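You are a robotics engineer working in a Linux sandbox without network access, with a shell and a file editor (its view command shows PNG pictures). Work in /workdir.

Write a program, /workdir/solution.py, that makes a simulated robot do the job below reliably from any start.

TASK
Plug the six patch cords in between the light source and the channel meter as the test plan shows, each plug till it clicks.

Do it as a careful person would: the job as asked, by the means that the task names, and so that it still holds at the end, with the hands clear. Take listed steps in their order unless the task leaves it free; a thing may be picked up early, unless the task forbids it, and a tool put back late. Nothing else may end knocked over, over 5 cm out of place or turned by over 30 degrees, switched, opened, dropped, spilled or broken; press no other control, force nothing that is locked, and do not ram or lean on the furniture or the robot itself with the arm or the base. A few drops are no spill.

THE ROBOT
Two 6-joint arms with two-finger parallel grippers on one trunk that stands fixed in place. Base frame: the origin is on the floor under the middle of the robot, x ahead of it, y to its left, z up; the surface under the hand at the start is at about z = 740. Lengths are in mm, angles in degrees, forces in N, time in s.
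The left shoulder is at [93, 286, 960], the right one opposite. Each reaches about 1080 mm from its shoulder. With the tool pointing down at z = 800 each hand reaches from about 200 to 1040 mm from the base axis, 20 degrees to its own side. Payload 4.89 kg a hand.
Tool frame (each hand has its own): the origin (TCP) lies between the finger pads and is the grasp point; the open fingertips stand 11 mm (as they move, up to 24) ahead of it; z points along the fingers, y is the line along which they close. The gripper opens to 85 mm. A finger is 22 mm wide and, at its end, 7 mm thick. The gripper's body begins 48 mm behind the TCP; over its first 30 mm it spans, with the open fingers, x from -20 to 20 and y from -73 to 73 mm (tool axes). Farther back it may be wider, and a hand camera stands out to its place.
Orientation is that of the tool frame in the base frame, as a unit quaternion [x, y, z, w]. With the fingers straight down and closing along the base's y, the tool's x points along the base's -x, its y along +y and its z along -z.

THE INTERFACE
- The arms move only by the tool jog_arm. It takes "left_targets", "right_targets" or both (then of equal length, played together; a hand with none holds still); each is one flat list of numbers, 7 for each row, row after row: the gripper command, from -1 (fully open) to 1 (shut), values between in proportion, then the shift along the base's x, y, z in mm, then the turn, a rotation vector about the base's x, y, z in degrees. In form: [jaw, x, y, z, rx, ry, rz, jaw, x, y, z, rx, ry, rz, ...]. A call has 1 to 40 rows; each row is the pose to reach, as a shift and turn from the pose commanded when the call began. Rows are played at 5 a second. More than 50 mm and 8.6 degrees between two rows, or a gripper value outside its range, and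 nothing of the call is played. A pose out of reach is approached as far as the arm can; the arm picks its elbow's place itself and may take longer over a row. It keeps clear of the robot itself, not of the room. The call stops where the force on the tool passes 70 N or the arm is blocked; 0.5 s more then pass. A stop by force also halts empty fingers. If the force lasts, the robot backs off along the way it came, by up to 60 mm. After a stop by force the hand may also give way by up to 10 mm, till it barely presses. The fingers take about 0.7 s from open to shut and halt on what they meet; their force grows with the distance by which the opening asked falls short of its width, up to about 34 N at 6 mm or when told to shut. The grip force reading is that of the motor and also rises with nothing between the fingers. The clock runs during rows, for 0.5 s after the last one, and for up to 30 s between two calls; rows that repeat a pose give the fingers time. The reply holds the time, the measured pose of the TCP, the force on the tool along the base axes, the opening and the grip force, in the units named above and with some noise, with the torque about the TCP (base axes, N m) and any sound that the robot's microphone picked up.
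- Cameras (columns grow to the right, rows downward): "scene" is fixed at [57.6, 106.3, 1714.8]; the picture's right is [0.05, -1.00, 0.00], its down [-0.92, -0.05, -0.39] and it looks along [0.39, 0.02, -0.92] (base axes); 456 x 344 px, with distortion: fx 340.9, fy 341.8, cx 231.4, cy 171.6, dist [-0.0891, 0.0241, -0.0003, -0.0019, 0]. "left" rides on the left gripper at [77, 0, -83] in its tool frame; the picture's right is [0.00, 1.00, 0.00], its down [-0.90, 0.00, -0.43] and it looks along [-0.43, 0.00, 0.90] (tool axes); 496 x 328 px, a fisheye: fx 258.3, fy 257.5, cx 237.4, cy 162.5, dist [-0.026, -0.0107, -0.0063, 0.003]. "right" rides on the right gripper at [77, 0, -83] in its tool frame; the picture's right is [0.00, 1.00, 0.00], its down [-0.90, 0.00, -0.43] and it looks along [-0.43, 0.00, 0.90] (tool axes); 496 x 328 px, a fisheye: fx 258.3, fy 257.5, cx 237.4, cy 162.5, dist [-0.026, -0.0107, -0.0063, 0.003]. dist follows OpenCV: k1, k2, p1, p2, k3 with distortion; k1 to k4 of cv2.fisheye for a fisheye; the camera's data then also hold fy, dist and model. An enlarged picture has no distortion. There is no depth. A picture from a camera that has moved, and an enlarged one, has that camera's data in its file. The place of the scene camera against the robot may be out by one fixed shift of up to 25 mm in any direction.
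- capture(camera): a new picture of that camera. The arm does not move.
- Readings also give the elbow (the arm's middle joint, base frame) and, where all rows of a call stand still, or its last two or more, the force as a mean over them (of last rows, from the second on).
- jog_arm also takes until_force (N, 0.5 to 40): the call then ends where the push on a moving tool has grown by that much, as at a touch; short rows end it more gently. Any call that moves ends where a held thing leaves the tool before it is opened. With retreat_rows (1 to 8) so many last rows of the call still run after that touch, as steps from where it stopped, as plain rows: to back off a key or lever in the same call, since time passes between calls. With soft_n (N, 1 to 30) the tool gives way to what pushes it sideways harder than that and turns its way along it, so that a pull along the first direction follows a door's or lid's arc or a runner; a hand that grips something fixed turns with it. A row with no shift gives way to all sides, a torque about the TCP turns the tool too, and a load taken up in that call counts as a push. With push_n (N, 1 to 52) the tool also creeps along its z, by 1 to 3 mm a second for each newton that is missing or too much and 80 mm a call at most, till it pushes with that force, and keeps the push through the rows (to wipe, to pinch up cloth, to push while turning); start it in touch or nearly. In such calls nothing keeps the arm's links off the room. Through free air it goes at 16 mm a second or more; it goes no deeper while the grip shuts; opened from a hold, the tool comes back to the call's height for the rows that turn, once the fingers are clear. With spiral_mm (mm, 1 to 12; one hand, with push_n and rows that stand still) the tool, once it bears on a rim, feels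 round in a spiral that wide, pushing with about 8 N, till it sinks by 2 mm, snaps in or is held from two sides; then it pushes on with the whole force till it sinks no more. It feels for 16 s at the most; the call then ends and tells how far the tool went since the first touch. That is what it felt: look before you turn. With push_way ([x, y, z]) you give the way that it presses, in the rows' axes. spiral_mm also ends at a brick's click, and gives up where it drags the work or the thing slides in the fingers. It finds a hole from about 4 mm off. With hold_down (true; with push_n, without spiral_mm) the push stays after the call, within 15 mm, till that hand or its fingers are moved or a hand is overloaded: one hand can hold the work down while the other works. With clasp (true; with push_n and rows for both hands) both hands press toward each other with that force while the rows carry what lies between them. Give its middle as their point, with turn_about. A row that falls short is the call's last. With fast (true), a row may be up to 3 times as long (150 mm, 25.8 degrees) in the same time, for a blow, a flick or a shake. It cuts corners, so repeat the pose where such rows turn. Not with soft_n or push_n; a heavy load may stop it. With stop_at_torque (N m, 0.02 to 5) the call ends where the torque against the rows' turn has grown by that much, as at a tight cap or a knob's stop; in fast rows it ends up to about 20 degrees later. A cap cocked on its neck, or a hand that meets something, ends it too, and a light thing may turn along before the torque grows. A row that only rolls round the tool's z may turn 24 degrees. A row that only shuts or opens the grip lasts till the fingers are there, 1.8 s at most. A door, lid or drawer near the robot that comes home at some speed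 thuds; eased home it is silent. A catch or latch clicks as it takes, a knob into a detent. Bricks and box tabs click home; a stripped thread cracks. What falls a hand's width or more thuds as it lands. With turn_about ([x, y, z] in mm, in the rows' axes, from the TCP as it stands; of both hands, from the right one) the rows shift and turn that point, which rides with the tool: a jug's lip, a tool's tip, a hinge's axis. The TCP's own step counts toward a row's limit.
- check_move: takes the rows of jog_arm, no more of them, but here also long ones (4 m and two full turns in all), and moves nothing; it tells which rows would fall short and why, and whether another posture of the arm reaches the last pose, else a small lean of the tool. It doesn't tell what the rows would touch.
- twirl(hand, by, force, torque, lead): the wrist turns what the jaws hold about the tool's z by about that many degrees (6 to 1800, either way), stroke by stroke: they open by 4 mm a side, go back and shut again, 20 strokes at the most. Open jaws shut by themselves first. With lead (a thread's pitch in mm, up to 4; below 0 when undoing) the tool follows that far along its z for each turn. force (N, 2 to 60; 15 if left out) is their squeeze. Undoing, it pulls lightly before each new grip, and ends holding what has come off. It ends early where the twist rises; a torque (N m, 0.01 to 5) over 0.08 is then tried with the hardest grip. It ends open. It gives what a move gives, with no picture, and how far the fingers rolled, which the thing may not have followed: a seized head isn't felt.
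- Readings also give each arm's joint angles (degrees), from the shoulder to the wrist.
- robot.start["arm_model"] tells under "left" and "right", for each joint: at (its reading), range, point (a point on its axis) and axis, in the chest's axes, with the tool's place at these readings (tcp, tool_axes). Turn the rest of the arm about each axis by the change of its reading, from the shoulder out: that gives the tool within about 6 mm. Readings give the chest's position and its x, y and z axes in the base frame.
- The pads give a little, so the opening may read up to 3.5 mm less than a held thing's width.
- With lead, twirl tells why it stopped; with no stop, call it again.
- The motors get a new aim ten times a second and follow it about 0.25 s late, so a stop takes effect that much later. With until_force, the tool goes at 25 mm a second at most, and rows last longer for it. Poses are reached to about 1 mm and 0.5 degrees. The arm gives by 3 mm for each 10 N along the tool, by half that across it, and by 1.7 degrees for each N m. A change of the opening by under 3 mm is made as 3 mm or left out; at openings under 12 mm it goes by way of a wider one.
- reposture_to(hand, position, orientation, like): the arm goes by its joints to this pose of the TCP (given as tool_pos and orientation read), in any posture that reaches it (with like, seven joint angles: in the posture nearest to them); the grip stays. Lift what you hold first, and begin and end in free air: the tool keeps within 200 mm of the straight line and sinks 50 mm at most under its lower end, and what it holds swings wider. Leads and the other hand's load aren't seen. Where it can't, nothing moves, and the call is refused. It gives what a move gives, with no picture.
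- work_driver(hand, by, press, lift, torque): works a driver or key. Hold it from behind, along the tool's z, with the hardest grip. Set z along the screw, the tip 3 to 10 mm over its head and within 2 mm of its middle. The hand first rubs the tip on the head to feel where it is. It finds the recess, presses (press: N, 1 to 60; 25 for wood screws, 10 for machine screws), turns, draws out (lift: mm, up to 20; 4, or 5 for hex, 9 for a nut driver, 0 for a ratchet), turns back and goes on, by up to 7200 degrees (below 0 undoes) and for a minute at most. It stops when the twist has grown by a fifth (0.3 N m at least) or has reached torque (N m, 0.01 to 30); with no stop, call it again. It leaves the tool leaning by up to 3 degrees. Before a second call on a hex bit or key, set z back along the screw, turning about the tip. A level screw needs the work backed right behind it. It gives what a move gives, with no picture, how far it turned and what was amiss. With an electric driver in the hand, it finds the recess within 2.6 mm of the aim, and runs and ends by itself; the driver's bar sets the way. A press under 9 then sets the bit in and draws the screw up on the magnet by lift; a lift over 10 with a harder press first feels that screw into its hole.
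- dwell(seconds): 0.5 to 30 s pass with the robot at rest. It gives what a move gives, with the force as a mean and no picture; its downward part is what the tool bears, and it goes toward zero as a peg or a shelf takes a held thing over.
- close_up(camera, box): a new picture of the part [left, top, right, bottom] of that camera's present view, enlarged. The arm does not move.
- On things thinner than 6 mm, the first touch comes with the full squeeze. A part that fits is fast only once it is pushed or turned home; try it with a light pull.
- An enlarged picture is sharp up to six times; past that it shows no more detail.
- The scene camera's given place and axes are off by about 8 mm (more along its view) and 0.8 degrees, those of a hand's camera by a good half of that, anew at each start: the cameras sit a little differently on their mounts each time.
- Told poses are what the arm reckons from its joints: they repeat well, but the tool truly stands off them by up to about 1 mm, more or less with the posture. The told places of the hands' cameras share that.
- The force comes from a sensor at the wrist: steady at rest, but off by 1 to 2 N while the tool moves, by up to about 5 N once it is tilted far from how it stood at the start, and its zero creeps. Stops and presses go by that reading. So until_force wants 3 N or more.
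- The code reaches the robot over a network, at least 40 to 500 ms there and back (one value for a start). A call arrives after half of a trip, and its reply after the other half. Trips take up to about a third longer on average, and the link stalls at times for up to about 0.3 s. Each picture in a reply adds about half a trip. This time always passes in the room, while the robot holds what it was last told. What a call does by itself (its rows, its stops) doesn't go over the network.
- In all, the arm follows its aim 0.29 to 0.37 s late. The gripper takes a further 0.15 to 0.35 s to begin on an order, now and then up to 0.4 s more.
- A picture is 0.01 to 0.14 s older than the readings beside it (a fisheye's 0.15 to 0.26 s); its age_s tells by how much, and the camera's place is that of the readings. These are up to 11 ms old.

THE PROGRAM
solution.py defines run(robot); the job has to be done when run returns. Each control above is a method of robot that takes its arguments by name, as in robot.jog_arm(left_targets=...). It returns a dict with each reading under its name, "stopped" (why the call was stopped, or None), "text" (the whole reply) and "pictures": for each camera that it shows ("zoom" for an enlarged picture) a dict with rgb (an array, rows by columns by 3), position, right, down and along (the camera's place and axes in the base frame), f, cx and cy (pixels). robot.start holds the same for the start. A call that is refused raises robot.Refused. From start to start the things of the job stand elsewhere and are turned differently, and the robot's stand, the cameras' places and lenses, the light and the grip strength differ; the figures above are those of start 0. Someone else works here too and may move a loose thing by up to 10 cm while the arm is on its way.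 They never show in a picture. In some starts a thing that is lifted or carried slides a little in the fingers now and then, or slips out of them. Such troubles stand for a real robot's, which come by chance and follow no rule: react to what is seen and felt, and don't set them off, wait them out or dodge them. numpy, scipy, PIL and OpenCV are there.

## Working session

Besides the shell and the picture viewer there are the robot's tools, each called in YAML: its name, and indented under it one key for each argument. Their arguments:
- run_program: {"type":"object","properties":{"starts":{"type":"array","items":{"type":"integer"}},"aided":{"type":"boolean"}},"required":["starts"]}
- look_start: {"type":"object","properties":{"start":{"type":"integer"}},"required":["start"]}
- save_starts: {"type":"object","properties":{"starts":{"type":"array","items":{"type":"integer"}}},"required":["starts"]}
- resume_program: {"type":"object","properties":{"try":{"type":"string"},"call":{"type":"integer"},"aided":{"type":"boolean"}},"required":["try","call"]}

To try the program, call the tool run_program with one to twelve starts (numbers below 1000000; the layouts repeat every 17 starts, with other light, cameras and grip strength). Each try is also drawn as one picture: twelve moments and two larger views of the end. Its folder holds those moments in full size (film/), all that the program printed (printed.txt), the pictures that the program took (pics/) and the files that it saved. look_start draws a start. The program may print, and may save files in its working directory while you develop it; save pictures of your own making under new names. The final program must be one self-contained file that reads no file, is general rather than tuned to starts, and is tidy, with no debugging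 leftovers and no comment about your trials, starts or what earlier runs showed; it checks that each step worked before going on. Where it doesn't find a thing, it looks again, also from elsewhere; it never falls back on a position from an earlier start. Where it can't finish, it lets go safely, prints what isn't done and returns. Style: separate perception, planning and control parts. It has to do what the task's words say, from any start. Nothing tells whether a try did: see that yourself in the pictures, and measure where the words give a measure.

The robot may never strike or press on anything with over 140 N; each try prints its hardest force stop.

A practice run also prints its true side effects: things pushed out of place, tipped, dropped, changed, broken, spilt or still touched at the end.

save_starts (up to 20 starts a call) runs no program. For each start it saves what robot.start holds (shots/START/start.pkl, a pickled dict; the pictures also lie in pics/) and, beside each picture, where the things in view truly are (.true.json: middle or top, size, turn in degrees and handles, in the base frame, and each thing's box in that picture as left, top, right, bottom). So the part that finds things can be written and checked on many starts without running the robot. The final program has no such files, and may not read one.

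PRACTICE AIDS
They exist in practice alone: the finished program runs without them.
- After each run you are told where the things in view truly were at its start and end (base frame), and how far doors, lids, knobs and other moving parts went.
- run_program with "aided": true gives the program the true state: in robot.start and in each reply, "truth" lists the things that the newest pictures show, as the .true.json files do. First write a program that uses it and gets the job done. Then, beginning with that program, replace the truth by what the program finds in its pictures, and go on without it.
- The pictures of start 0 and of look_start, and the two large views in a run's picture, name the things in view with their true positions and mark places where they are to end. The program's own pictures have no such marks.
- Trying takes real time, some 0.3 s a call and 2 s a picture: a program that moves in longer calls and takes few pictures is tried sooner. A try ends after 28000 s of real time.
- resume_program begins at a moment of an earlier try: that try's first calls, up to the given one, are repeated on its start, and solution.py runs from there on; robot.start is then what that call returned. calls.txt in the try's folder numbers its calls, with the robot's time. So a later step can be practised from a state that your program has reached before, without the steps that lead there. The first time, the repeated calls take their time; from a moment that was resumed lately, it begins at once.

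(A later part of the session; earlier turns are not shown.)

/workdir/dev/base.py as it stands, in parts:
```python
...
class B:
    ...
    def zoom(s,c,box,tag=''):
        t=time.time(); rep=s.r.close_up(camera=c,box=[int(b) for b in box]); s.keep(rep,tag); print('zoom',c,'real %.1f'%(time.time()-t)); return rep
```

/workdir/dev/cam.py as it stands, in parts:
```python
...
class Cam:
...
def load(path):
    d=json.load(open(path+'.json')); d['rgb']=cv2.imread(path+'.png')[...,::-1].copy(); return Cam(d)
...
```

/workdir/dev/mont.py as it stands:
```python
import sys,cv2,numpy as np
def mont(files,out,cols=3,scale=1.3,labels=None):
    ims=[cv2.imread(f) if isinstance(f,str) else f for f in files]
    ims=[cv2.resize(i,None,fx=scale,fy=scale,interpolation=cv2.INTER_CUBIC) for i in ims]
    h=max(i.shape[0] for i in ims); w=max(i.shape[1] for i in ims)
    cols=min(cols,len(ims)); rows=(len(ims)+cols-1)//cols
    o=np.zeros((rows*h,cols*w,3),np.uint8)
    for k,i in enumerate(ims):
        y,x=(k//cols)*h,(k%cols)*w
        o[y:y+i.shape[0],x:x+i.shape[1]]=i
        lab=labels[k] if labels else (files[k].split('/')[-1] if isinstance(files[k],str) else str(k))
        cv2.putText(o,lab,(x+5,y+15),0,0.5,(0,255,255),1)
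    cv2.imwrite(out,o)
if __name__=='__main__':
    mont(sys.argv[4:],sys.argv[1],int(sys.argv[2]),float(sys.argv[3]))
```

View /workdir/v/a.png

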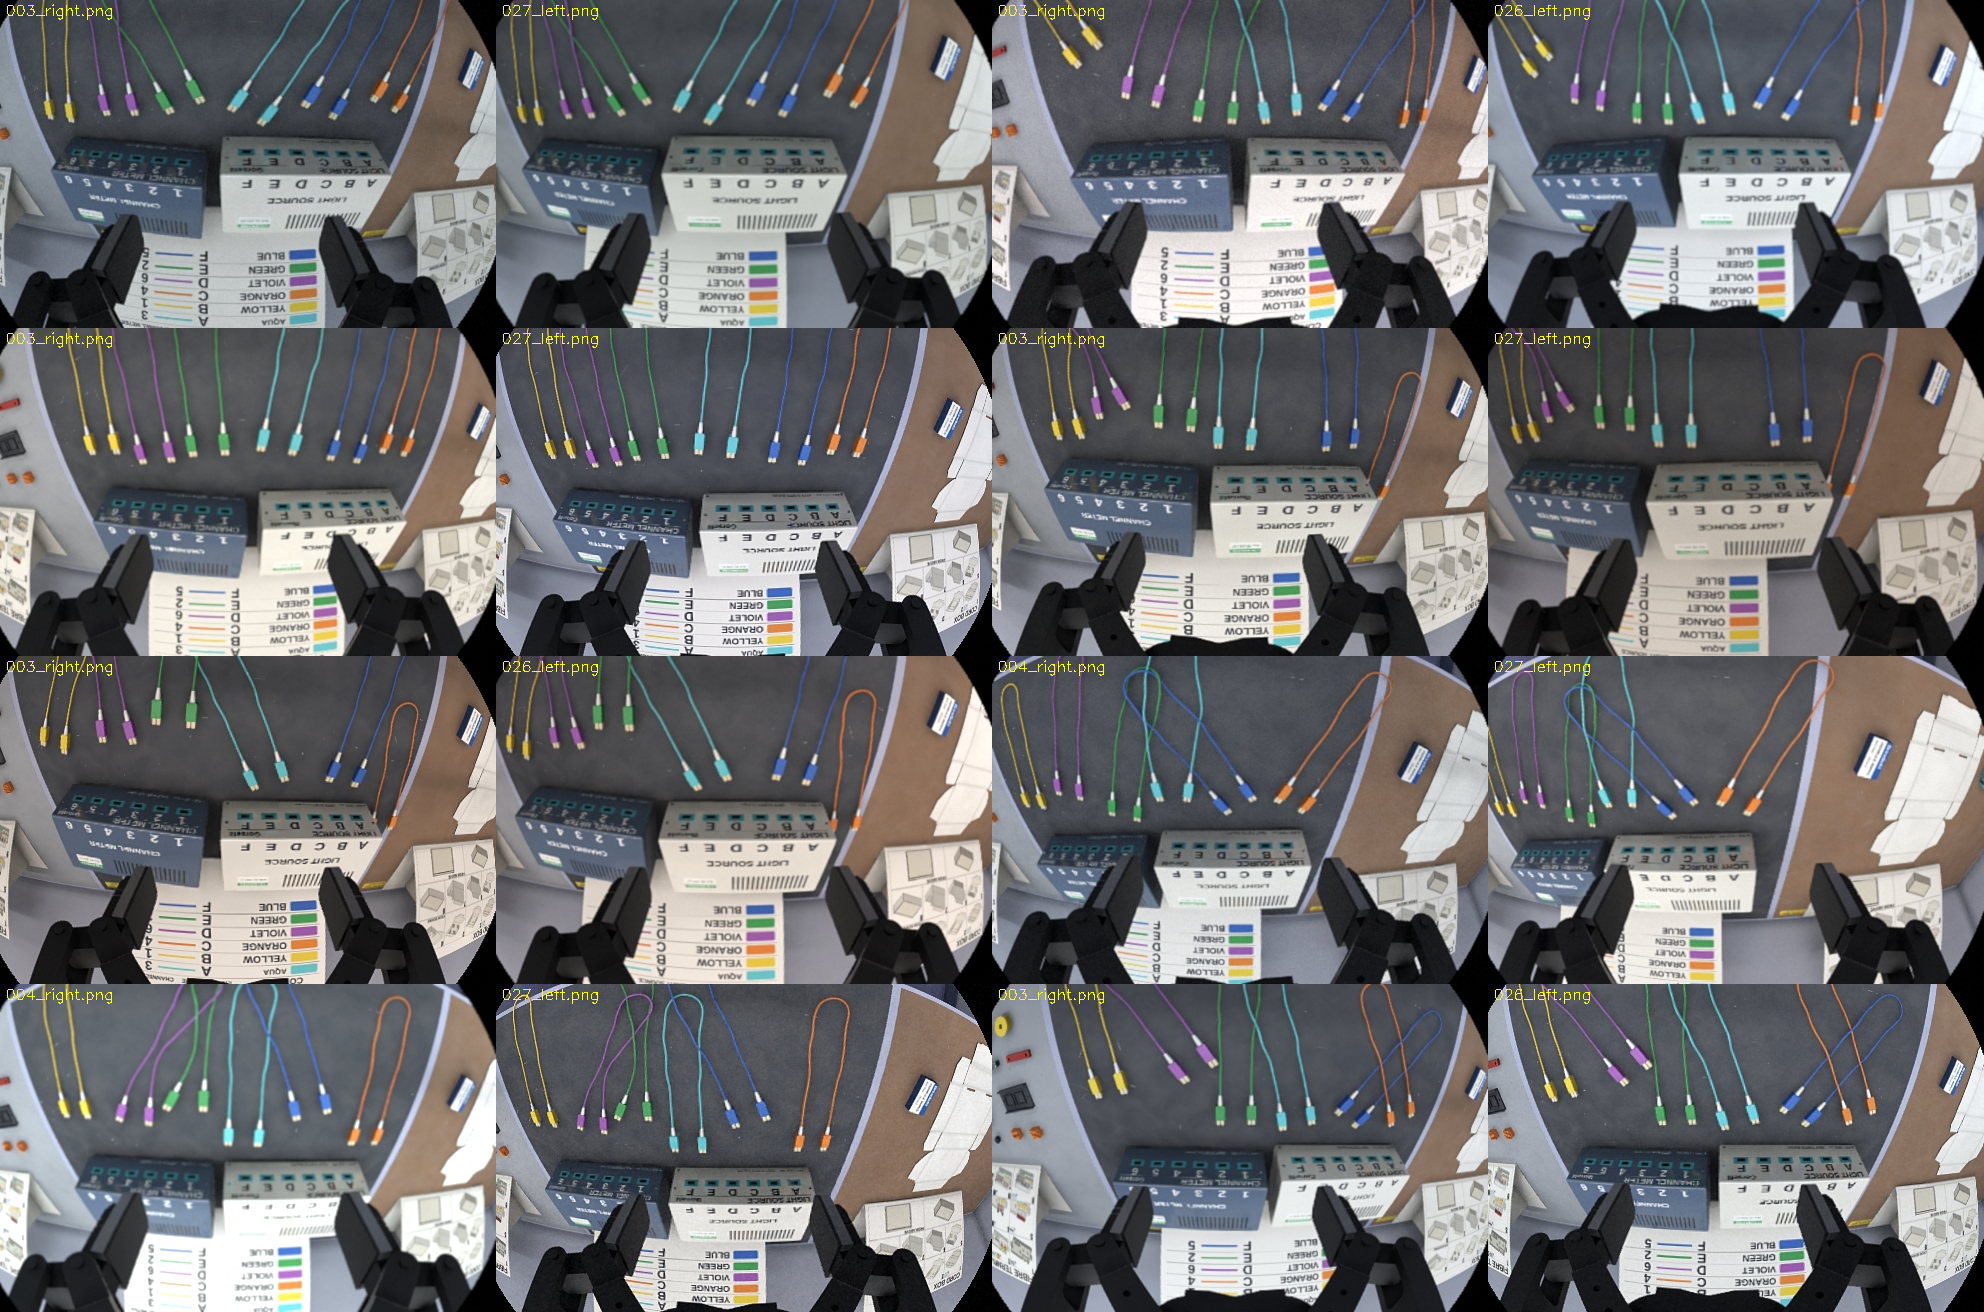

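View /workdir/v/b.png

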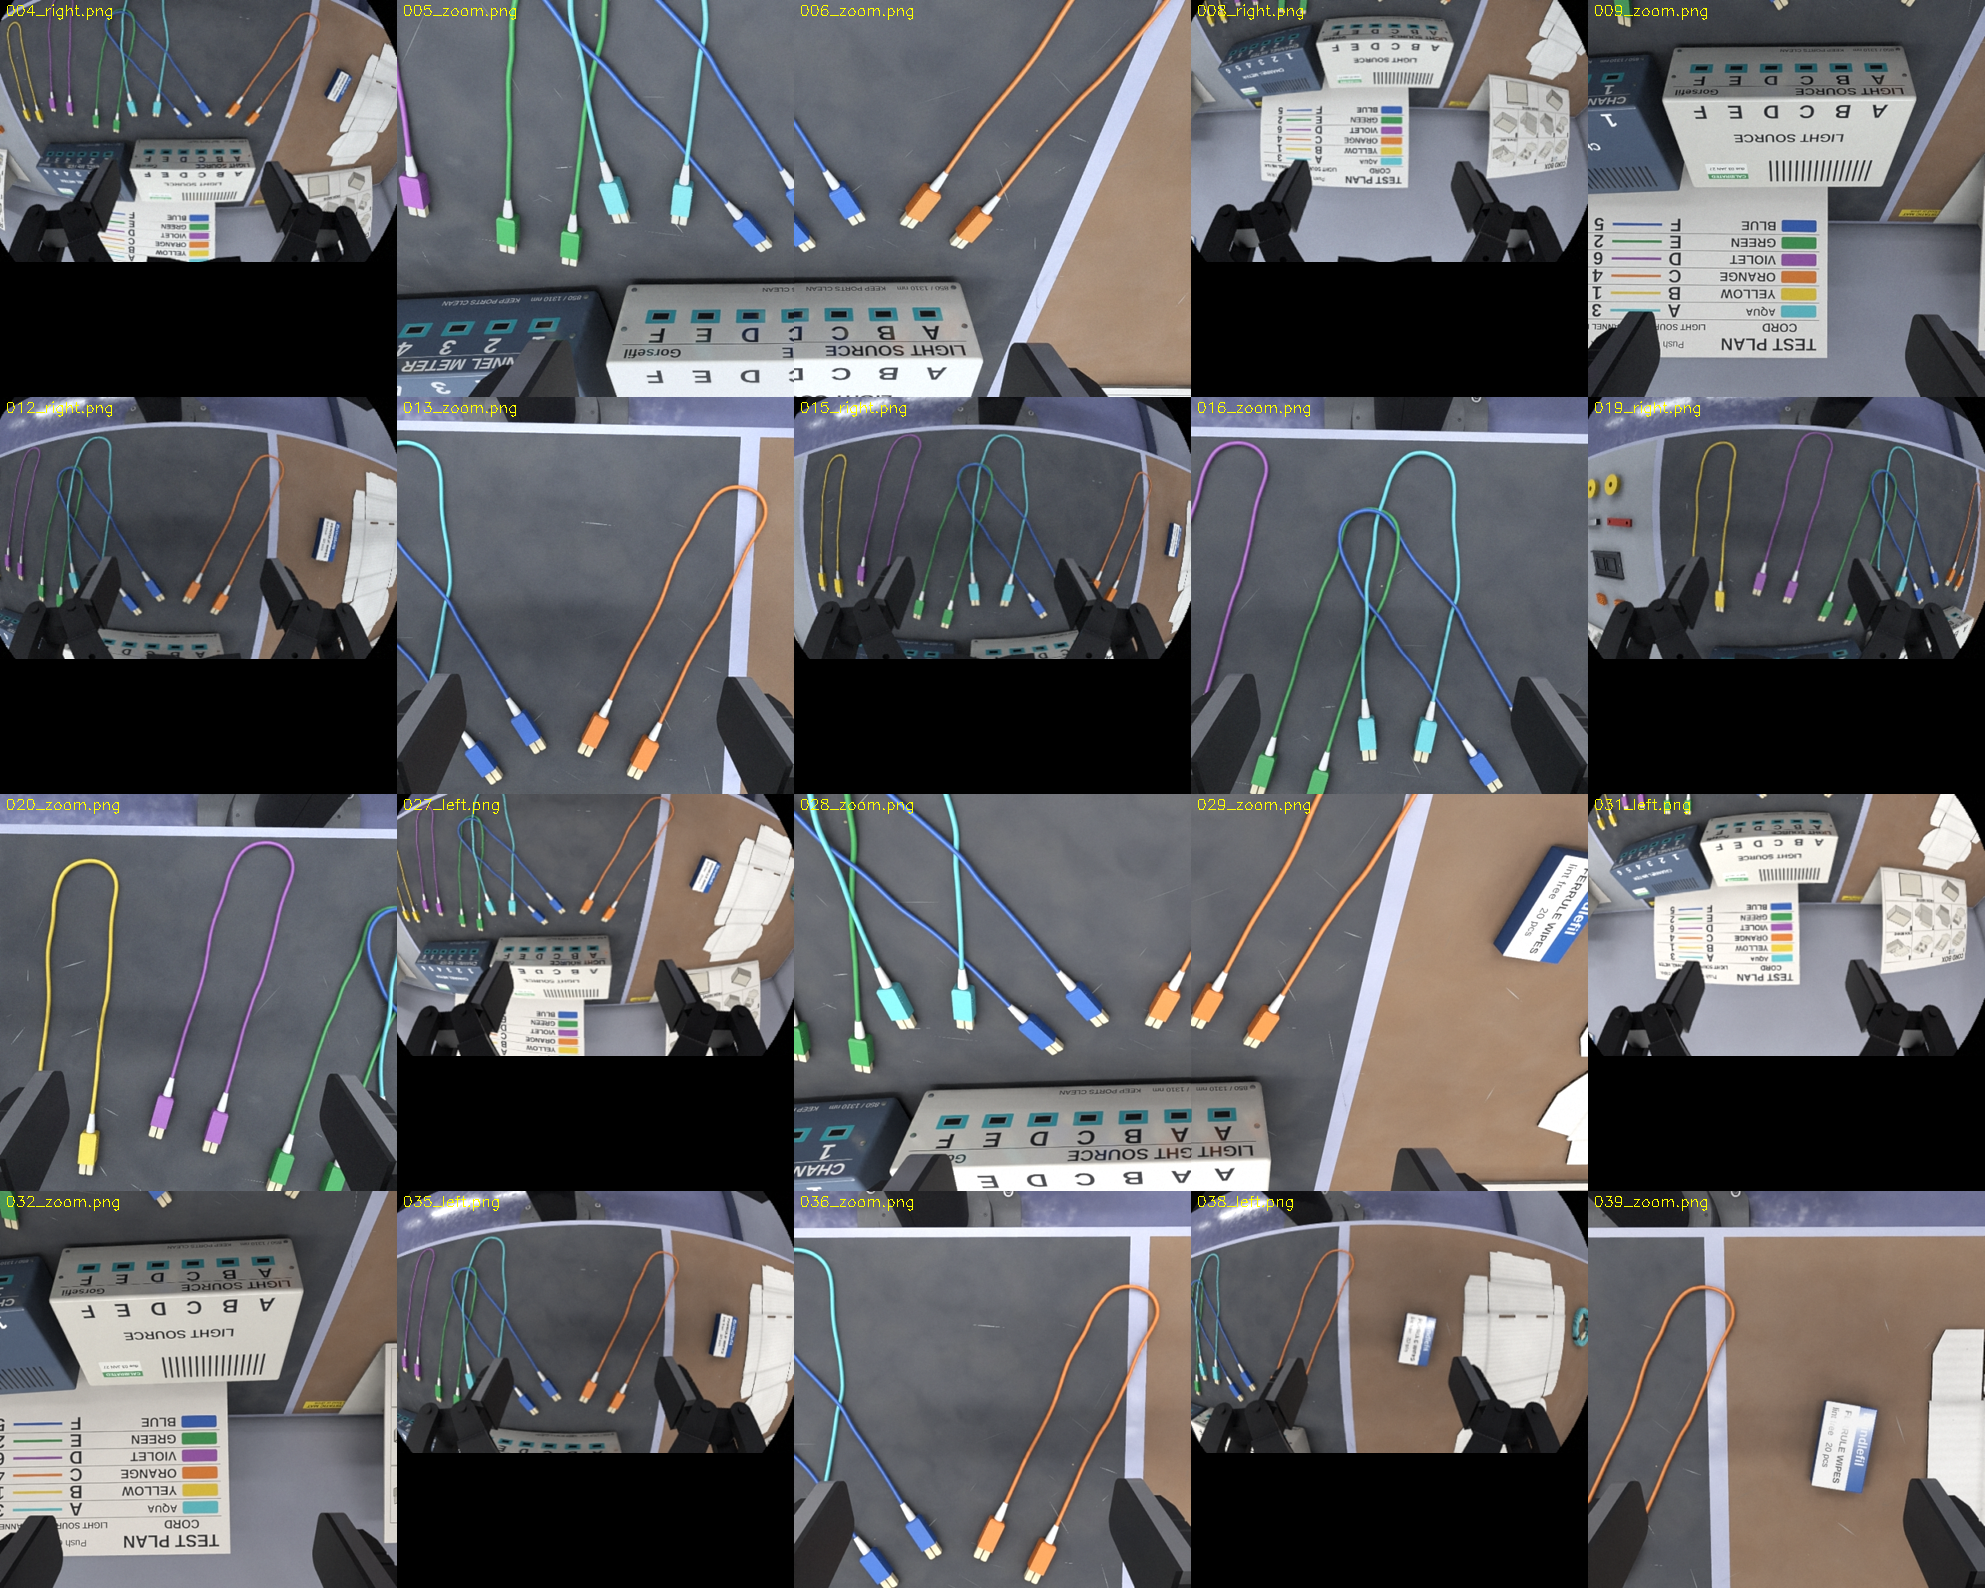

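```bash
cd /workdir; cat > /tmp/t.py <<'EOF'
import sys,glob; sys.path.insert(0,'/workdir/dev')
from cam import *
for i in range(0,17,2):
    d=pickle.load(open(f'shots/{i}/start.pkl','rb'))
    for h in ('left',):
        R=Rot.from_quat(d[h+'_orientation']).as_matrix(); c=Cam(d['pictures'][h])
        print(i,h,R.T@(c.p-d[h+'_tool_pos']),Rot.from_matrix(R.T@c.R).as_euler('xyz',degrees=True),c.cx,c.cy,c.f)
rows=[]
for s in (18,20,22,26,27,28,29,30):
    P=f'runs/006_start{s}/pics/'
    zs=sorted(glob.glob(P+'*zoom.png'))
    for grp in ([0,1,3,4,5],[6,7,9,10]):
        H=np.zeros((256,360))
        for k in grp:
            c=load(zs[k][:-4]); f=c.rgb.astype(np.float32)/255
            hsv=cv2.cvtColor(cv2.GaussianBlur(f,(0,0),0.8),cv2.COLOR_RGB2HSV)
            H+=np.histogram2d(hsv[...,1].ravel()*100,hsv[...,0].ravel(),[256,360],[[0,256],[0,360]])[0]
        im=np.clip(np.log1p(H[:100])*45,0,255).astype(np.uint8)[::-1]
        im=cv2.cvtColor(im,cv2.COLOR_GRAY2BGR)
        for x in range(0,360,30): im[:,x,2]=120
        im[::25,:,1]=120
        rows.append(im)
cv2.imwrite('v/a.png',cv2.resize(np.vstack([np.hstack(rows[i:i+2]) for i in range(0,16,2)]),None,fx=2,fy=1.4))
EOF
python3 /tmp/t.py
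```

```text
0 left [ 76.9   -0.07 -83.5 ] [-25.52   0.08  89.97] 237.4 162.5 258.3
2 left [ 76.9  -0.4 -83.1] [-25.57   0.03  89.9 ] 237.4 162.5 258.3
4 left [ 76.8   0.  -83.4] [-25.52  -0.04  90.01] 237.4 162.5 258.3
6 left [ 76.57  -0.15 -83.25] [-25.59  -0.05  89.9 ] 237.4 162.5 258.3
8 left [ 76.6  -0.3 -83.3] [-25.54  -0.06  90.02] 237.4 162.5 258.3
10 left [ 77.   -0.3 -83.6] [-25.49  -0.15  90.04] 237.4 162.5 258.3
12 left [ 78.1  -0.1 -82.6] [-25.52  -0.01  90.01] 237.4 162.5 258.3
14 left [ 77.   -0.2 -83.4] [-25.56  -0.    90.02] 237.4 162.5 258.3
16 left [ 76.7  -0.1 -83.3] [-25.5    0.05  89.99] 237.4 162.5 258.3
```

View /workdir/v/a.png

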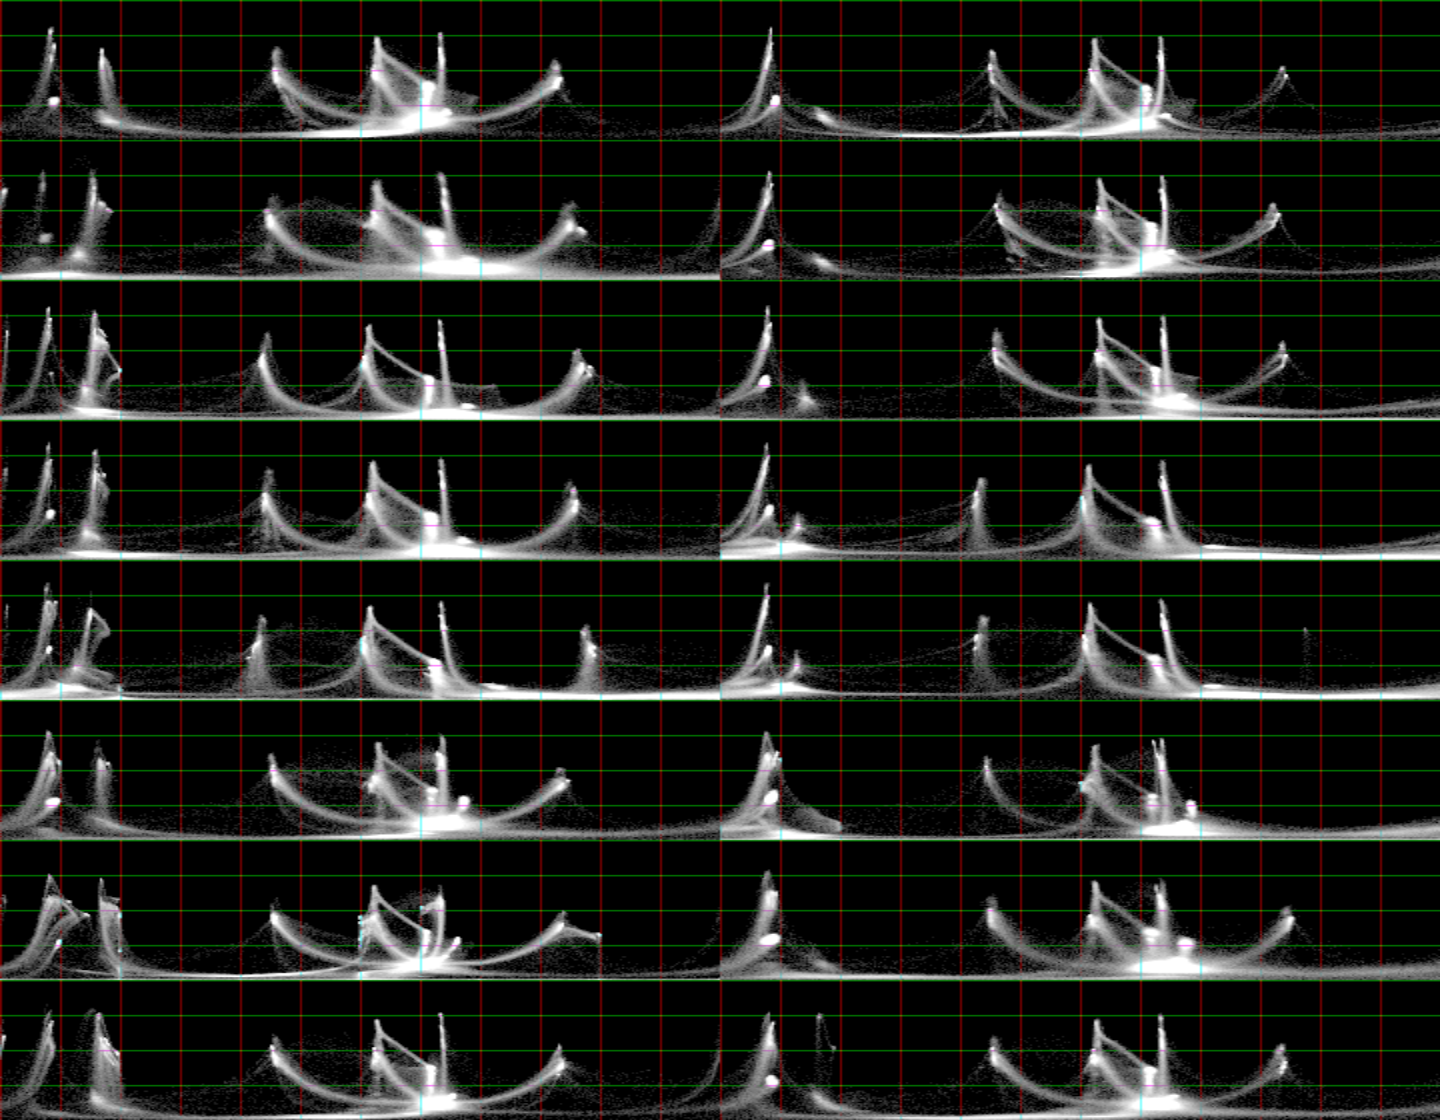

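```bash
cd /workdir; cat > /tmp/t.py <<'EOF'
import sys,glob; sys.path.insert(0,'/workdir/dev')
from cam import *
for run in ('003','004','005'):
  for tag,last,pics,_ in pickle.load(open(f'runs/{run}_start0/log.pkl','rb'))[::2]:
    for k,p in pics.items():
        c=Cam(p); h='right'
        R=Rot.from_quat(last[h+'_orientation']).as_matrix()
        if np.linalg.norm(c.p-last[h+'_tool_pos'])<130: print(run,k,last[h+'_tool_pos'],R.T@(c.p-last[h+'_tool_pos']),Rot.from_matrix(R.T@c.R).as_euler('xyz',degrees=True),repr(c.p.tolist()))
EOF
python3 /tmp/t.py; python3 dev/mont.py v/a.png 4 0.8 $(ls runs/006_start29/pics/*zoom.png | sed -n 1,8p)
```

```text
003 zoom [459.8, -60.2, 899.9] [ 76.3   -0.05 -83.5 ] [-25.51   0.05  90.02] [383.5, -60.4, 983.4]
003 zoom [460.3, -60.1, 829.9] [ 76.69   0.06 -83.34] [-25.5    0.12  89.96] [355.6, -60.3, 873.1]
003 right [470.0, -68.0, 790.7] [ 76.63  -0.23 -83.09] [-25.55   0.11  90.04] [393.7, -67.9, 874.1]
003 zoom [470.0, -68.0, 790.7] [ 76.73  -0.23 -83.09] [-25.57   0.11  90.04] [393.6, -67.9, 874.1]
003 right [470.2, 150.4, 810.1] [ 76.67  -0.4  -83.23] [-25.61   0.06  89.98] [365.4, 150.0, 852.8]
004 right [400.4, -155.1, 800.2] [ 76.74   0.11 -83.27] [-25.51  -0.01  90.03] [304.3, -155.6, 860.1]
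004 zoom [455.9, -116.2, 806.6] [ 76.83  -0.06 -83.25] [-25.58   0.01  90.02] [360.8, -107.9, 867.6]
004 zoom [455.3, -117.1, 766.7] [ 76.53  -0.25 -83.47] [-25.51   0.03  90.03] [360.3, -109.0, 827.8]
004 zoom [455.3, -117.1, 766.8] [ 76.54  -0.15 -83.47] [-25.51   0.04  90.03] [360.3, -108.9, 827.9]
004 zoom [456.0, -116.5, 816.7] [ 76.77   0.04 -83.43] [-25.48   0.01  90.03] [360.8, -108.1, 877.7]
004 right [478.3, -164.3, 812.1] [ 76.61   0.13 -83.28] [-25.54   0.08  89.98] [383.0, -160.7, 873.0]
004 zoom [498.1, -165.2, 811.6] [ 76.43  -0.06 -83.11] [-25.55   0.01  89.98] [403.0, -162.2, 872.4]
004 zoom [513.7, -165.8, 811.2] [ 76.61  -0.   -83.34] [-25.5    0.13  90.06] [419.1, -162.8, 873.3]
005 zoom [476.5, -165.7, 807.2] [ 76.58  -0.07 -83.16] [-25.49   0.04  89.96] [381.1, -163.2, 867.8]
005 zoom [499.0, -166.4, 808.9] [ 76.01  -0.16 -83.32] [-25.45   0.04  89.97] [404.1, -164.0, 869.8]
005 zoom [501.5, -166.4, 805.9] [ 76.48   0.03 -83.55] [-25.49   0.    90.  ] [406.1, -163.8, 866.9]
005 zoom [500.7, -165.9, 806.5] [ 76.8   -0.4  -83.21] [-25.55   0.11  89.96] [405.2, -163.4, 867.3]
005 zoom [499.8, -165.0, 806.8] [ 76.73   0.26 -83.31] [-25.47  -0.05  90.09] [404.5, -161.5, 867.9]
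005 right [509.5, -166.7, 806.9] [ 76.67   0.05 -83.11] [-25.53   0.08  89.95] [414.4, -163.7, 868.0]
005 right [499.9, -166.5, 847.2] [ 76.65  -0.11 -83.36] [-25.59   0.07  89.93] [403.9, -163.8, 907.2]
```

View /workdir/v/a.png

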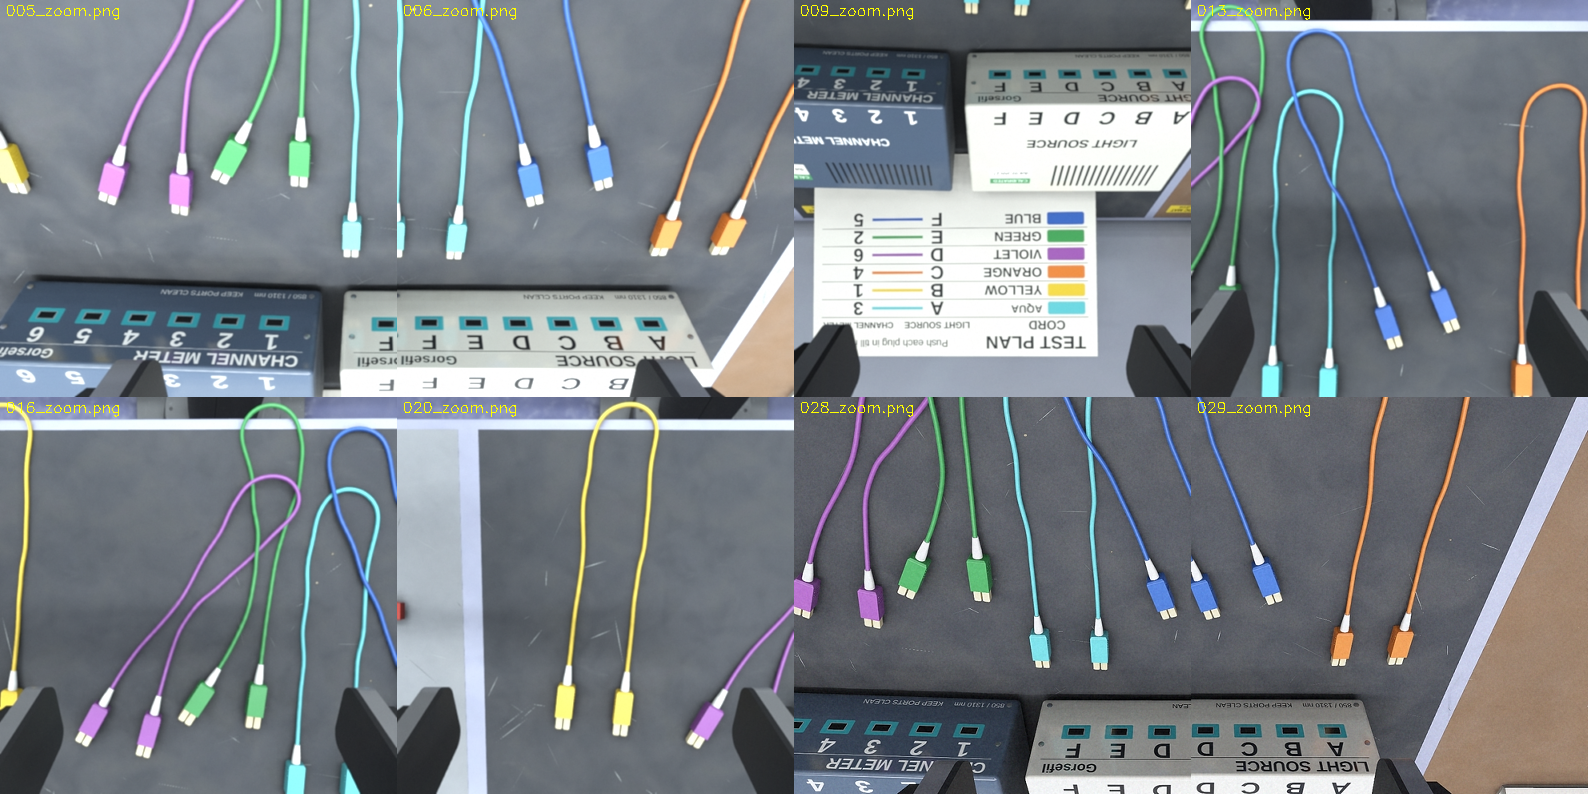

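```bash
cd /workdir; mkdir -p src; cat > src/a_head.py <<'EOF'
"""Plug six patch cords in between a light source and a channel meter, as the test plan shows.

Lengths are in mm and angles in degrees, in the robot's base frame unless stated otherwise.
"""
import itertools
from dataclasses import dataclass, field, replace
from functools import cached_property

import cv2
import numpy as np
from scipy import ndimage
from scipy.optimize import least_squares, linear_sum_assignment
from scipy.spatial.transform import Rotation

# ----------------------------------------------------------------------------------------------
# Shapes of the things
# ----------------------------------------------------------------------------------------------
BENCH_Z = 740.0

# An instrument. Its frame: origin in the middle of the socket row, x into the panel, y to the left.
CASE_WIDTH, CASE_DEPTH, CASE_HEIGHT = 250.0, 135.0, 92.0
SOCKET_HEIGHT = 45.0
SOCKET_Y = 36.0 * np.array([2.5, 1.5, 0.5, -0.5, -1.5, -2.5])
BEZEL_HALF = (11.3, 7.8)
RIM_HALF = (6.9, 4.3)

HUES = {"orange": 24, "yellow": 48, "green": 135, "aqua": 186, "blue": 221, "violet": 283}

UP = np.array([0.0, 0.0, 1.0])


# ----------------------------------------------------------------------------------------------
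# Geometry
# ----------------------------------------------------------------------------------------------
def turn(axes, angles):
    return Rotation.from_euler(axes, angles, degrees=True).as_matrix()


def heading(yaw):
    return np.array([np.cos(np.radians(yaw)), np.sin(np.radians(yaw)), 0.0])


def wrap(angle):
    return (angle + 180.0) % 360.0 - 180.0


def grid(*axes):
    """All combinations of the given coordinates, one to a row."""
    return np.stack(np.meshgrid(*axes, indexing="ij"), -1).reshape(-1, len(axes)).astype(float)


@dataclass
class Pose:
    p: np.ndarray
    R: np.ndarray

    def __call__(self, points):
        return np.asarray(points, float) @ self.R.T + self.p

    def __matmul__(self, other):
        return Pose(self(other.p), self.R @ other.R)

    @property
    def inverse(self):
        return Pose(-self.p @ self.R, self.R.T)

    @property
    def yaw(self):
        return float(np.degrees(np.arctan2(self.R[1, 0], self.R[0, 0])))

    def shifted(self, shift):
        return Pose(self.p + shift, self.R)

    def nudged(self, step):
        """This pose after a shift (first three) and a turn (last three) in its own axes."""
        return self @ Pose(np.asarray(step[:3], float), Rotation.from_rotvec(step[3:], degrees=True).as_matrix())


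IDENTITY = Pose(np.zeros(3), np.eye(3))


def level_pose(x, y, z, yaw):
    return Pose(np.array([x, y, z], float), turn("z", yaw))


EOF
cat > src/b_view.py <<'EOF'
# ----------------------------------------------------------------------------------------------
# Perception: pictures
# ----------------------------------------------------------------------------------------------
def ramp(value, low, high):
    return np.clip((value - low) / (high - low), 0.0, 1.0)


class View:
    """A picture with its camera. `mount` is the camera's true pose in the pose that is told."""

    def __init__(self, picture, mount=IDENTITY):
        self.picture = picture
        axes = np.array([picture["right"], picture["down"], picture["along"]], float).T
        self.told = Pose(np.array(picture["position"], float), Rotation.from_matrix(axes).as_matrix())
        self.pose = self.told @ mount
        self.size = np.array(picture["rgb"].shape[1::-1])
        self.focal = np.array([picture["f"], picture.get("fy", picture["f"])], float)
        self.centre = np.array([picture["cx"], picture["cy"]], float)
        self.colours = {}

    def pixels(self, local):
        """Pixels of points that are given in the camera's axes."""
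        if self.picture.get("model") == "fisheye":
            radius = np.hypot(local[..., 0], local[..., 1]) + 1e-9
            angle = np.arctan2(radius, local[..., 2])
            bent = angle * np.polyval([*np.asarray(self.picture["dist"])[3::-1], 1.0], angle ** 2)
            return local[..., :2] * (bent / radius)[..., None] * self.focal + self.centre
        return local[..., :2] / np.maximum(local[..., 2:], 1e-3) * self.focal + self.centre

    def project(self, points):
        return self.pixels(self.pose.inverse(points))

    def on_level(self, pixels, z):
        """Where the rays of an enlarged picture's pixels meet the height z."""
        flat = (np.asarray(pixels, float) - self.centre) / self.focal
        rays = np.concatenate([flat, np.ones_like(flat[..., :1])], -1) @ self.pose.R.T
        return self.pose.p + rays * (z - self.pose.p[2]) / rays[..., 2:]

    def shows(self, pixels, margin=0):
        return np.all((pixels >= margin) & (pixels <= self.size - 1 - margin), axis=-1)

    @staticmethod
    def read(layer, pixels, outside=0.0):
        return ndimage.map_coordinates(layer, [pixels[..., 1], pixels[..., 0]], order=1, cval=outside)

    def sample(self, layer, points, outside=0.0):
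        return self.read(layer, self.project(points), outside)

    @cached_property
    def rgb(self):
        return cv2.GaussianBlur(np.asarray(self.picture["rgb"], np.float32) / 255, (0, 0), 0.8)

    @cached_property
    def hsv(self):
        return np.moveaxis(cv2.cvtColor(self.rgb, cv2.COLOR_RGB2HSV), -1, 0)

    @cached_property
    def grey(self):
        return self.rgb.mean(axis=2)

    @cached_property
    def whiteness(self):
        return self.rgb.min(axis=2)

    @cached_property
    def teal(self):
        return self.rgb[..., 1] - self.rgb[..., 0]

    @cached_property
    def bezel(self):
        hue, saturation, _ = self.hsv
        return ramp(np.abs(hue - HUES["aqua"]), 24, 12) * ramp(saturation, 0.15, 0.4)

    def colour(self, name):
        """How surely each pixel has a cord's colour, from 0 to 1."""
        if name not in self.colours:
            hue, saturation, value = self.hsv
            if name in ("orange", "yellow"):
                # Where red is clipped, orange drifts toward yellow; yellow clips in green as well.
                border = 37 + 9 * ramp(value, 0.96, 0.995) * ramp(self.rgb[..., 1], 0.88, 0.8)
                hue = wrap(hue)
                near = (ramp(hue, 0, 10) * ramp(hue - border, 2, -2) if name == "orange"
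                        else ramp(hue, 80, 66) * ramp(hue - border, -2, 2))
            else:
                width = {"green": 30, "aqua": 20, "blue": 20, "violet": 35}[name]
                near = ramp(np.abs(hue - HUES[name]), width, width - 8)
            least = {"orange": 0.38, "yellow": 0.3, "blue": 0.33}.get(name, 0.22)
            self.colours[name] = (near * ramp(saturation, least, least + 0.13) * ramp(value, 0.1, 0.2))
        return self.colours[name]


@dataclass
class Edges:
    """Edge points seen in one view: each model point belongs on the line through `pixels` across `normals`."""
    view: View
    points: np.ndarray
    pixels: np.ndarray
    normals: np.ndarray
    mm_per_pixel: np.ndarray

    def misfit(self, pose, mount=None):
        camera = self.view.pose if mount is None else self.view.told @ mount
        seen = self.view.pixels((camera.inverse @ pose)(self.points))
        return np.sum((seen - self.pixels) * self.normals, axis=1) * self.mm_per_pixel


def find_edges(view, layer, pose, points, along, outward, reach, contrast):
    """Look from model edge points, across the edge, for the steepest fall of a layer toward the outside."""
    at = view.project(pose(points))
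    tangent = view.project(pose(points + 0.1 * along)) - at
    normals = tangent[:, ::-1] * [1, -1] / (np.linalg.norm(tangent, axis=1, keepdims=True) + 1e-9)
    normals *= np.sign(np.sum((view.project(pose(points + 0.1 * outward)) - at) * normals, axis=1))[:, None]
    scale = view.pose.inverse(pose(points))[:, 2] / view.focal[0]
    if not len(points):
        return Edges(view, points, at, normals, scale)
    count = int(np.ceil(2 * max(reach / np.median(scale), 1.5))) + 3
    steps = np.arange(-count, count + 1) * 0.5
    lines = at[:, None] + steps[:, None] * normals[:, None]
    side = normals[:, None, ::-1] * [1, -1]
    profile = sum(view.read(layer, lines + k * side, np.nan) for k in (-1.5, 0, 1.5)) / 3
    fall = np.nan_to_num(profile[:, :-4] - profile[:, 4:])
    best = 1 + np.argmax(fall[:, 1:-1], axis=1)
    before, peak, after = (fall[np.arange(len(fall)), best + k] for k in (-1, 0, 1))
    good = (peak > contrast) & (peak >= before) & (peak >= after) & view.shows(at, 3)
    offset = steps[best + 2] + 0.25 * (before - after) / np.minimum(before - 2 * peak + after, -1e-6)
    return Edges(view, points[good], (at + offset[:, None] * normals)[good], normals[good], scale[good])


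def fit_pose(pose, edges, slack, softness=0.15):
    """Move a pose onto the edges. `slack` is how far each of its six coordinates may be off (0: fixed)."""
    slack = np.asarray(slack, float)
    free = slack > 0

    def moved(values):
        step = np.zeros(6)
        step[free] = values
        return pose.nudged(step)

    def residuals(values):
        trial = moved(values)
        misfit = np.concatenate([e.misfit(trial) for e in edges])
        return np.concatenate([damped(misfit / softness), values / slack[free]])

    return moved(least_squares(residuals, np.zeros(free.sum()), max_nfev=30).x)


def damped(residuals):
    """Residuals whose squares follow the Cauchy loss, so that stray edges count little."""
    return np.sign(residuals) * np.sqrt(np.log1p(residuals ** 2))


def fitting(edges, pose, tolerance=0.3):
    return sum(int(np.sum(np.abs(e.misfit(pose)) < tolerance)) for e in edges)


EOF
cat > src/c_sockets.py <<'EOF'
# ----------------------------------------------------------------------------------------------
# Perception: instruments and camera calibration
# ----------------------------------------------------------------------------------------------
def outline(half, count):
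    """Points on a rectangle in the panel's plane, with the directions along and out of its sides."""
    points, along, outward = [], [], []
    for axis, sign in itertools.product((1, 2), (-1, 1)):
        other = 3 - axis
        for share in np.linspace(-0.75, 0.75, count):
            points.append(np.eye(3)[axis] * sign * half[axis - 1] + np.eye(3)[other] * share * half[other - 1])
            along.append(np.eye(3)[other])
            outward.append(np.eye(3)[axis] * sign)
    return np.array(points), np.array(along), np.array(outward)


def bezel_map(views, xs, ys, z):
    """How much each place at the sockets' height looks like the middle of a teal bezel."""
    ring = outline((9.1, 6.0), 3)[0]
    around = np.vstack([outline((15.0, 11.0), 3)[0], grid([0], [-3, 0, 3], [0])])
    places = grid(xs, ys, [z])[:, None]
    scores = [v.sample(v.bezel, places + ring).mean(axis=1) - v.sample(v.bezel, places + around).mean(axis=1)
              for v in views]
    return np.max(scores, axis=0).reshape(len(xs), len(ys))


def find_rows(views, middle, reach, count=1):
    """The best rows of six bezels near `middle`, each as its pose and its six scores."""
    step = 1.5
    xs = middle[0] + np.arange(-reach[0] - 24, reach[0] + 24, step)
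    ys = middle[1] + np.arange(-reach[1] - 96, reach[1] + 96, step)
    scores = bezel_map(views, xs, ys, middle[2])
    trials = grid(xs[16:-16], ys[64:-64], np.arange(-15, 15.1, 1.0))
    angle = np.radians(trials[:, 2:])
    index = [(trials[:, :1] - np.sin(angle) * SOCKET_Y - xs[0]) / step,
             (trials[:, 1:2] + np.cos(angle) * SOCKET_Y - ys[0]) / step]
    each = scores[tuple(np.clip(np.rint(i).astype(int), 0, n - 1) for i, n in zip(index, scores.shape))]
    total = each.sum(axis=1)
    rows = []
    for _ in range(count):
        best = np.argmax(total)
        x, y, yaw = trials[best]
        rows.append((level_pose(x, y, middle[2], yaw), each[best]))
        total[np.abs(trials[:, 1] - y) < CASE_WIDTH - 15] = -np.inf
    return rows


def bezel_edges(view, panel, reach, sockets=range(6)):
    outer, inner = outline(BEZEL_HALF, 5), outline(RIM_HALF, 4)
    points = np.vstack([np.vstack([outer[0], inner[0]]) + [0, SOCKET_Y[k], 0] for k in sockets])
    along = np.tile(np.vstack([outer[1], inner[1]]), (len(sockets), 1))
    outward = np.tile(np.vstack([outer[2], -inner[2]]), (len(sockets), 1))
    return find_edges(view, view.teal, panel, points, along, outward, reach, 0.03)


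def refine_panel(views, panel, slack, reaches=(2.0, 1.0, 0.6)):
    """Fit a panel's pose to the bezels' edges; returns it with the number of edge points that agree."""
    for reach in reaches:
        edges = [bezel_edges(view, panel, reach) for view in views]
        panel = fit_pose(panel, edges, slack, reach / 4)
    return panel, fitting(edges, panel)


def calibrate(views, panel):
    """The camera's mount and the panel's pose, from views of one panel out of several directions."""
    edges = []
    for view in views:
        seen, scores = find_rows([view], panel.p, (20, 16))[0]
        if np.sum(scores > 0.3) >= 3:
            seen, _ = refine_panel([view], seen, [10, 10, 10, 2, 0, 5])
            edges.append(bezel_edges(view, seen, 0.6))
    if len(edges) < 4:
        return None

    def unpack(values):
        return IDENTITY.nudged(values[:6]), panel.nudged([*values[6:9], 0, 0, values[9]])

    def residuals(values, softness):
        mount, pose = unpack(values)
        misfit = np.concatenate([e.misfit(pose, mount) for e in edges])
        return np.concatenate([damped(misfit / softness), values[:6] / [3, 3, 3, 0.3, 0.3, 0.3]])

    values = np.zeros(10)
    for softness in (3.0, 0.3):
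        values = least_squares(residuals, values, args=(softness,)).x
    mount, pose = unpack(values)
    return mount, pose, float(np.median(np.abs(np.concatenate([e.misfit(pose, mount) for e in edges]))))


EOF
cat > dev/lib.py <<'EOF'
import glob,json,pickle,sys,time,os,re
for _f in sorted(glob.glob('/workdir/src/*.py')): exec(compile(open(_f).read(),_f,'exec'))
np.set_printoptions(precision=2,suppress=True,linewidth=200)
def pic(path):
    path=re.sub(r'\.(png|json)$','',path)
    d=json.load(open(path+'.json')); d['rgb']=cv2.imread(path+'.png')[...,::-1].copy(); return d
def zooms(run): return sorted(glob.glob(f'/workdir/runs/{run}/pics/*zoom.png'))
def save(path,rgb,s=1):
    if rgb.dtype!=np.uint8: rgb=np.clip(rgb*255,0,255).astype(np.uint8)
    if s!=1: rgb=cv2.resize(rgb,None,fx=s,fy=s,interpolation=cv2.INTER_CUBIC)
    cv2.imwrite(path,rgb[...,::-1] if rgb.ndim==3 else rgb)
def sheet(ims,path,cols=4,s=1,labels=None):
    from mont import mont
    ims=[np.clip(i*255,0,255).astype(np.uint8) if i.dtype!=np.uint8 else i for i in ims]
    ims=[np.ascontiguousarray(i[...,::-1]) if i.ndim==3 else cv2.cvtColor(i,cv2.COLOR_GRAY2BGR) for i in ims]
    mont(ims,path,cols,s,labels)
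def dots(im,px,col,r=1,s=1):
    for u in np.asarray(px).reshape(-1,2):
        if np.all(np.isfinite(u)) and np.abs(u).max()<5000: cv2.circle(im,(int(round(((u[0]+.5)*s-.5)*16)),int(round(((u[1]+.5)*s-.5)*16))),int(r*16),col,-1,cv2.LINE_AA,4)
    return im
def ortho(v,pose,w,h,res):
    """pose: x -> image up, y -> image left"""
    i,j=np.meshgrid(np.arange(w),np.arange(h))
    P=pose(np.stack([(h/2-j)*res,(w/2-i)*res,0*i],-1)); uv=v.project(P).astype(np.float32)
    return cv2.remap(v.picture['rgb'],uv[...,0],uv[...,1],cv2.INTER_CUBIC)
EOF
cat > /tmp/t.py <<'EOF'
import sys; sys.path.insert(0,'/workdir/dev')
exec(open('/workdir/dev/lib.py').read())
for s in (18,20,22,26,27,28,29,30):
    z=zooms(f'006_start{s}')
    for g in ([0,1],[6,7]):
        vs=[View(pic(z[k])) for k in g]; t=time.time()
        rows=find_rows(vs,np.array([590,40,785.]),(130,290),2)
        out=''
        for p,sc in sorted(rows,key=lambda r:-r[0].p[1]):
            q,n=refine_panel(vs,p,[10,10,0,0,0,5]); out+=f' | {q.p} {q.yaw:.1f} n={n} {sc}'
        print(s,out,'%.1f'%(time.time()-t))
EOF
python3 /tmp/t.py
```

```text
18  | [550.23 145.1  785.  ] -1.0 n=94 [0.96 0.99 0.99 0.96 0.94 0.96] | [ 556.56 -132.18  785.  ] -7.2 n=91 [0.97 0.95 0.93 0.86 0.86 0.28] 1.0
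18  | [548.1  151.79 785.  ] -0.4 n=68 [0.94 0.96 0.98 0.94 0.76 0.82] | [ 557.75 -123.86  785.  ] -6.7 n=74 [0.96 0.97 0.9  0.5  0.   0.  ] 0.7
20  | [550.48 190.34 785.  ] -0.5 n=131 [0.98 0.99 0.93 0.93 0.9  0.79] | [555.37 -86.46 785.  ] 2.9 n=134 [0.99 1.   1.   0.94 0.98 1.  ] 0.8
20  | [550.28 182.05 785.  ] -0.1 n=80 [0.66 0.89 0.95 0.99 0.97 0.84] | [553.29 -55.   785.  ] 3.5 n=66 [0.   0.93 0.99 1.   0.99 0.31] 0.7
22  | [602.3  200.94 785.  ] 1.7 n=95 [0.96 0.99 1.   0.98 0.98 0.94] | [607.56 -71.75 785.  ] -5.1 n=122 [0.98 0.99 0.99 1.   1.   0.99] 0.6
22  | [608.54 195.37 785.  ] 1.1 n=145 [1. 1. 1. 1. 1. 1.] | [611.87 -74.86 785.  ] -5.3 n=113 [0.92 0.97 0.98 0.97 0.93 0.5 ] 0.8
26  | [550.03 135.35 785.  ] 0.3 n=63 [0.69 0.92 1.   0.99 0.72 0.41] | [ 538.95 -127.5   785.  ] -6.1 n=54 [0.86 0.96 1.   0.76 0.43 0.  ] 0.7
26  | [544.11 141.37 785.  ] 1.8 n=102 [0.89 0.96 1.   0.85 0.91 0.95] | [541.17 -99.52 785.  ] -5.5 n=63 [0.   0.95 0.97 0.92 0.   0.  ] 0.6
27  | [566.03 140.09 785.  ] -0.6 n=103 [1.   0.98 0.97 0.97 0.93 0.72] | [ 541.77 -124.97  785.  ] -9.5 n=84 [0.93 0.93 0.91 0.91 0.88 0.05] 0.9
27  | [567.28 142.25 785.  ] 0.0 n=106 [0.97 0.98 0.99 1.   0.99 0.98] | [550.04 -94.78 785.  ] -9.6 n=67 [0.   0.95 0.93 0.89 0.   0.  ] 0.7
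28  | [630.87  44.09 785.  ] 0.5 n=145 [1.   1.   0.97 1.   0.88 0.95] | [ 644.95 -196.11  785.  ] 3.4 n=95 [0. 1. 1. 1. 1. 0.] 0.6
28  | [640.87  41.94 785.  ] 2.0 n=73 [0.68 0.9  0.93 1.   0.99 0.99] | [ 663.18 -204.45  785.  ] 5.1 n=35 [0.  1.  0.5 0.  0.  0. ] 0.9
29  | [644.35 145.54 785.  ] -0.1 n=71 [0.98 0.99 0.99 0.98 0.97 0.86] | [ 637.59 -128.1   785.  ] -3.0 n=118 [0.98 0.99 1.   0.96 0.98 0.99] 0.7
29  | [653.57 137.04 785.  ] -0.1 n=95 [0.97 1.   1.   1.   0.99 1.  ] | [ 647.68 -129.57  785.  ] -2.1 n=86 [1.   1.   1.   0.99 0.49 0.  ] 0.6
30  | [599.83 237.81 785.  ] -0.8 n=61 [0.63 0.95 0.99 0.98 0.99 0.89] | [609.8  -24.12 785.  ] -1.9 n=76 [0.95 1.   1.   0.96 0.99 0.97] 0.9
30  | [599.1  231.22 785.  ] -0.5 n=67 [0.98 0.99 1.   0.98 0.99 0.99] | [609.16 -30.16 785.  ] -1.4 n=75 [0.99 0.99 1.   0.9  1.   0.99] 0.7
```

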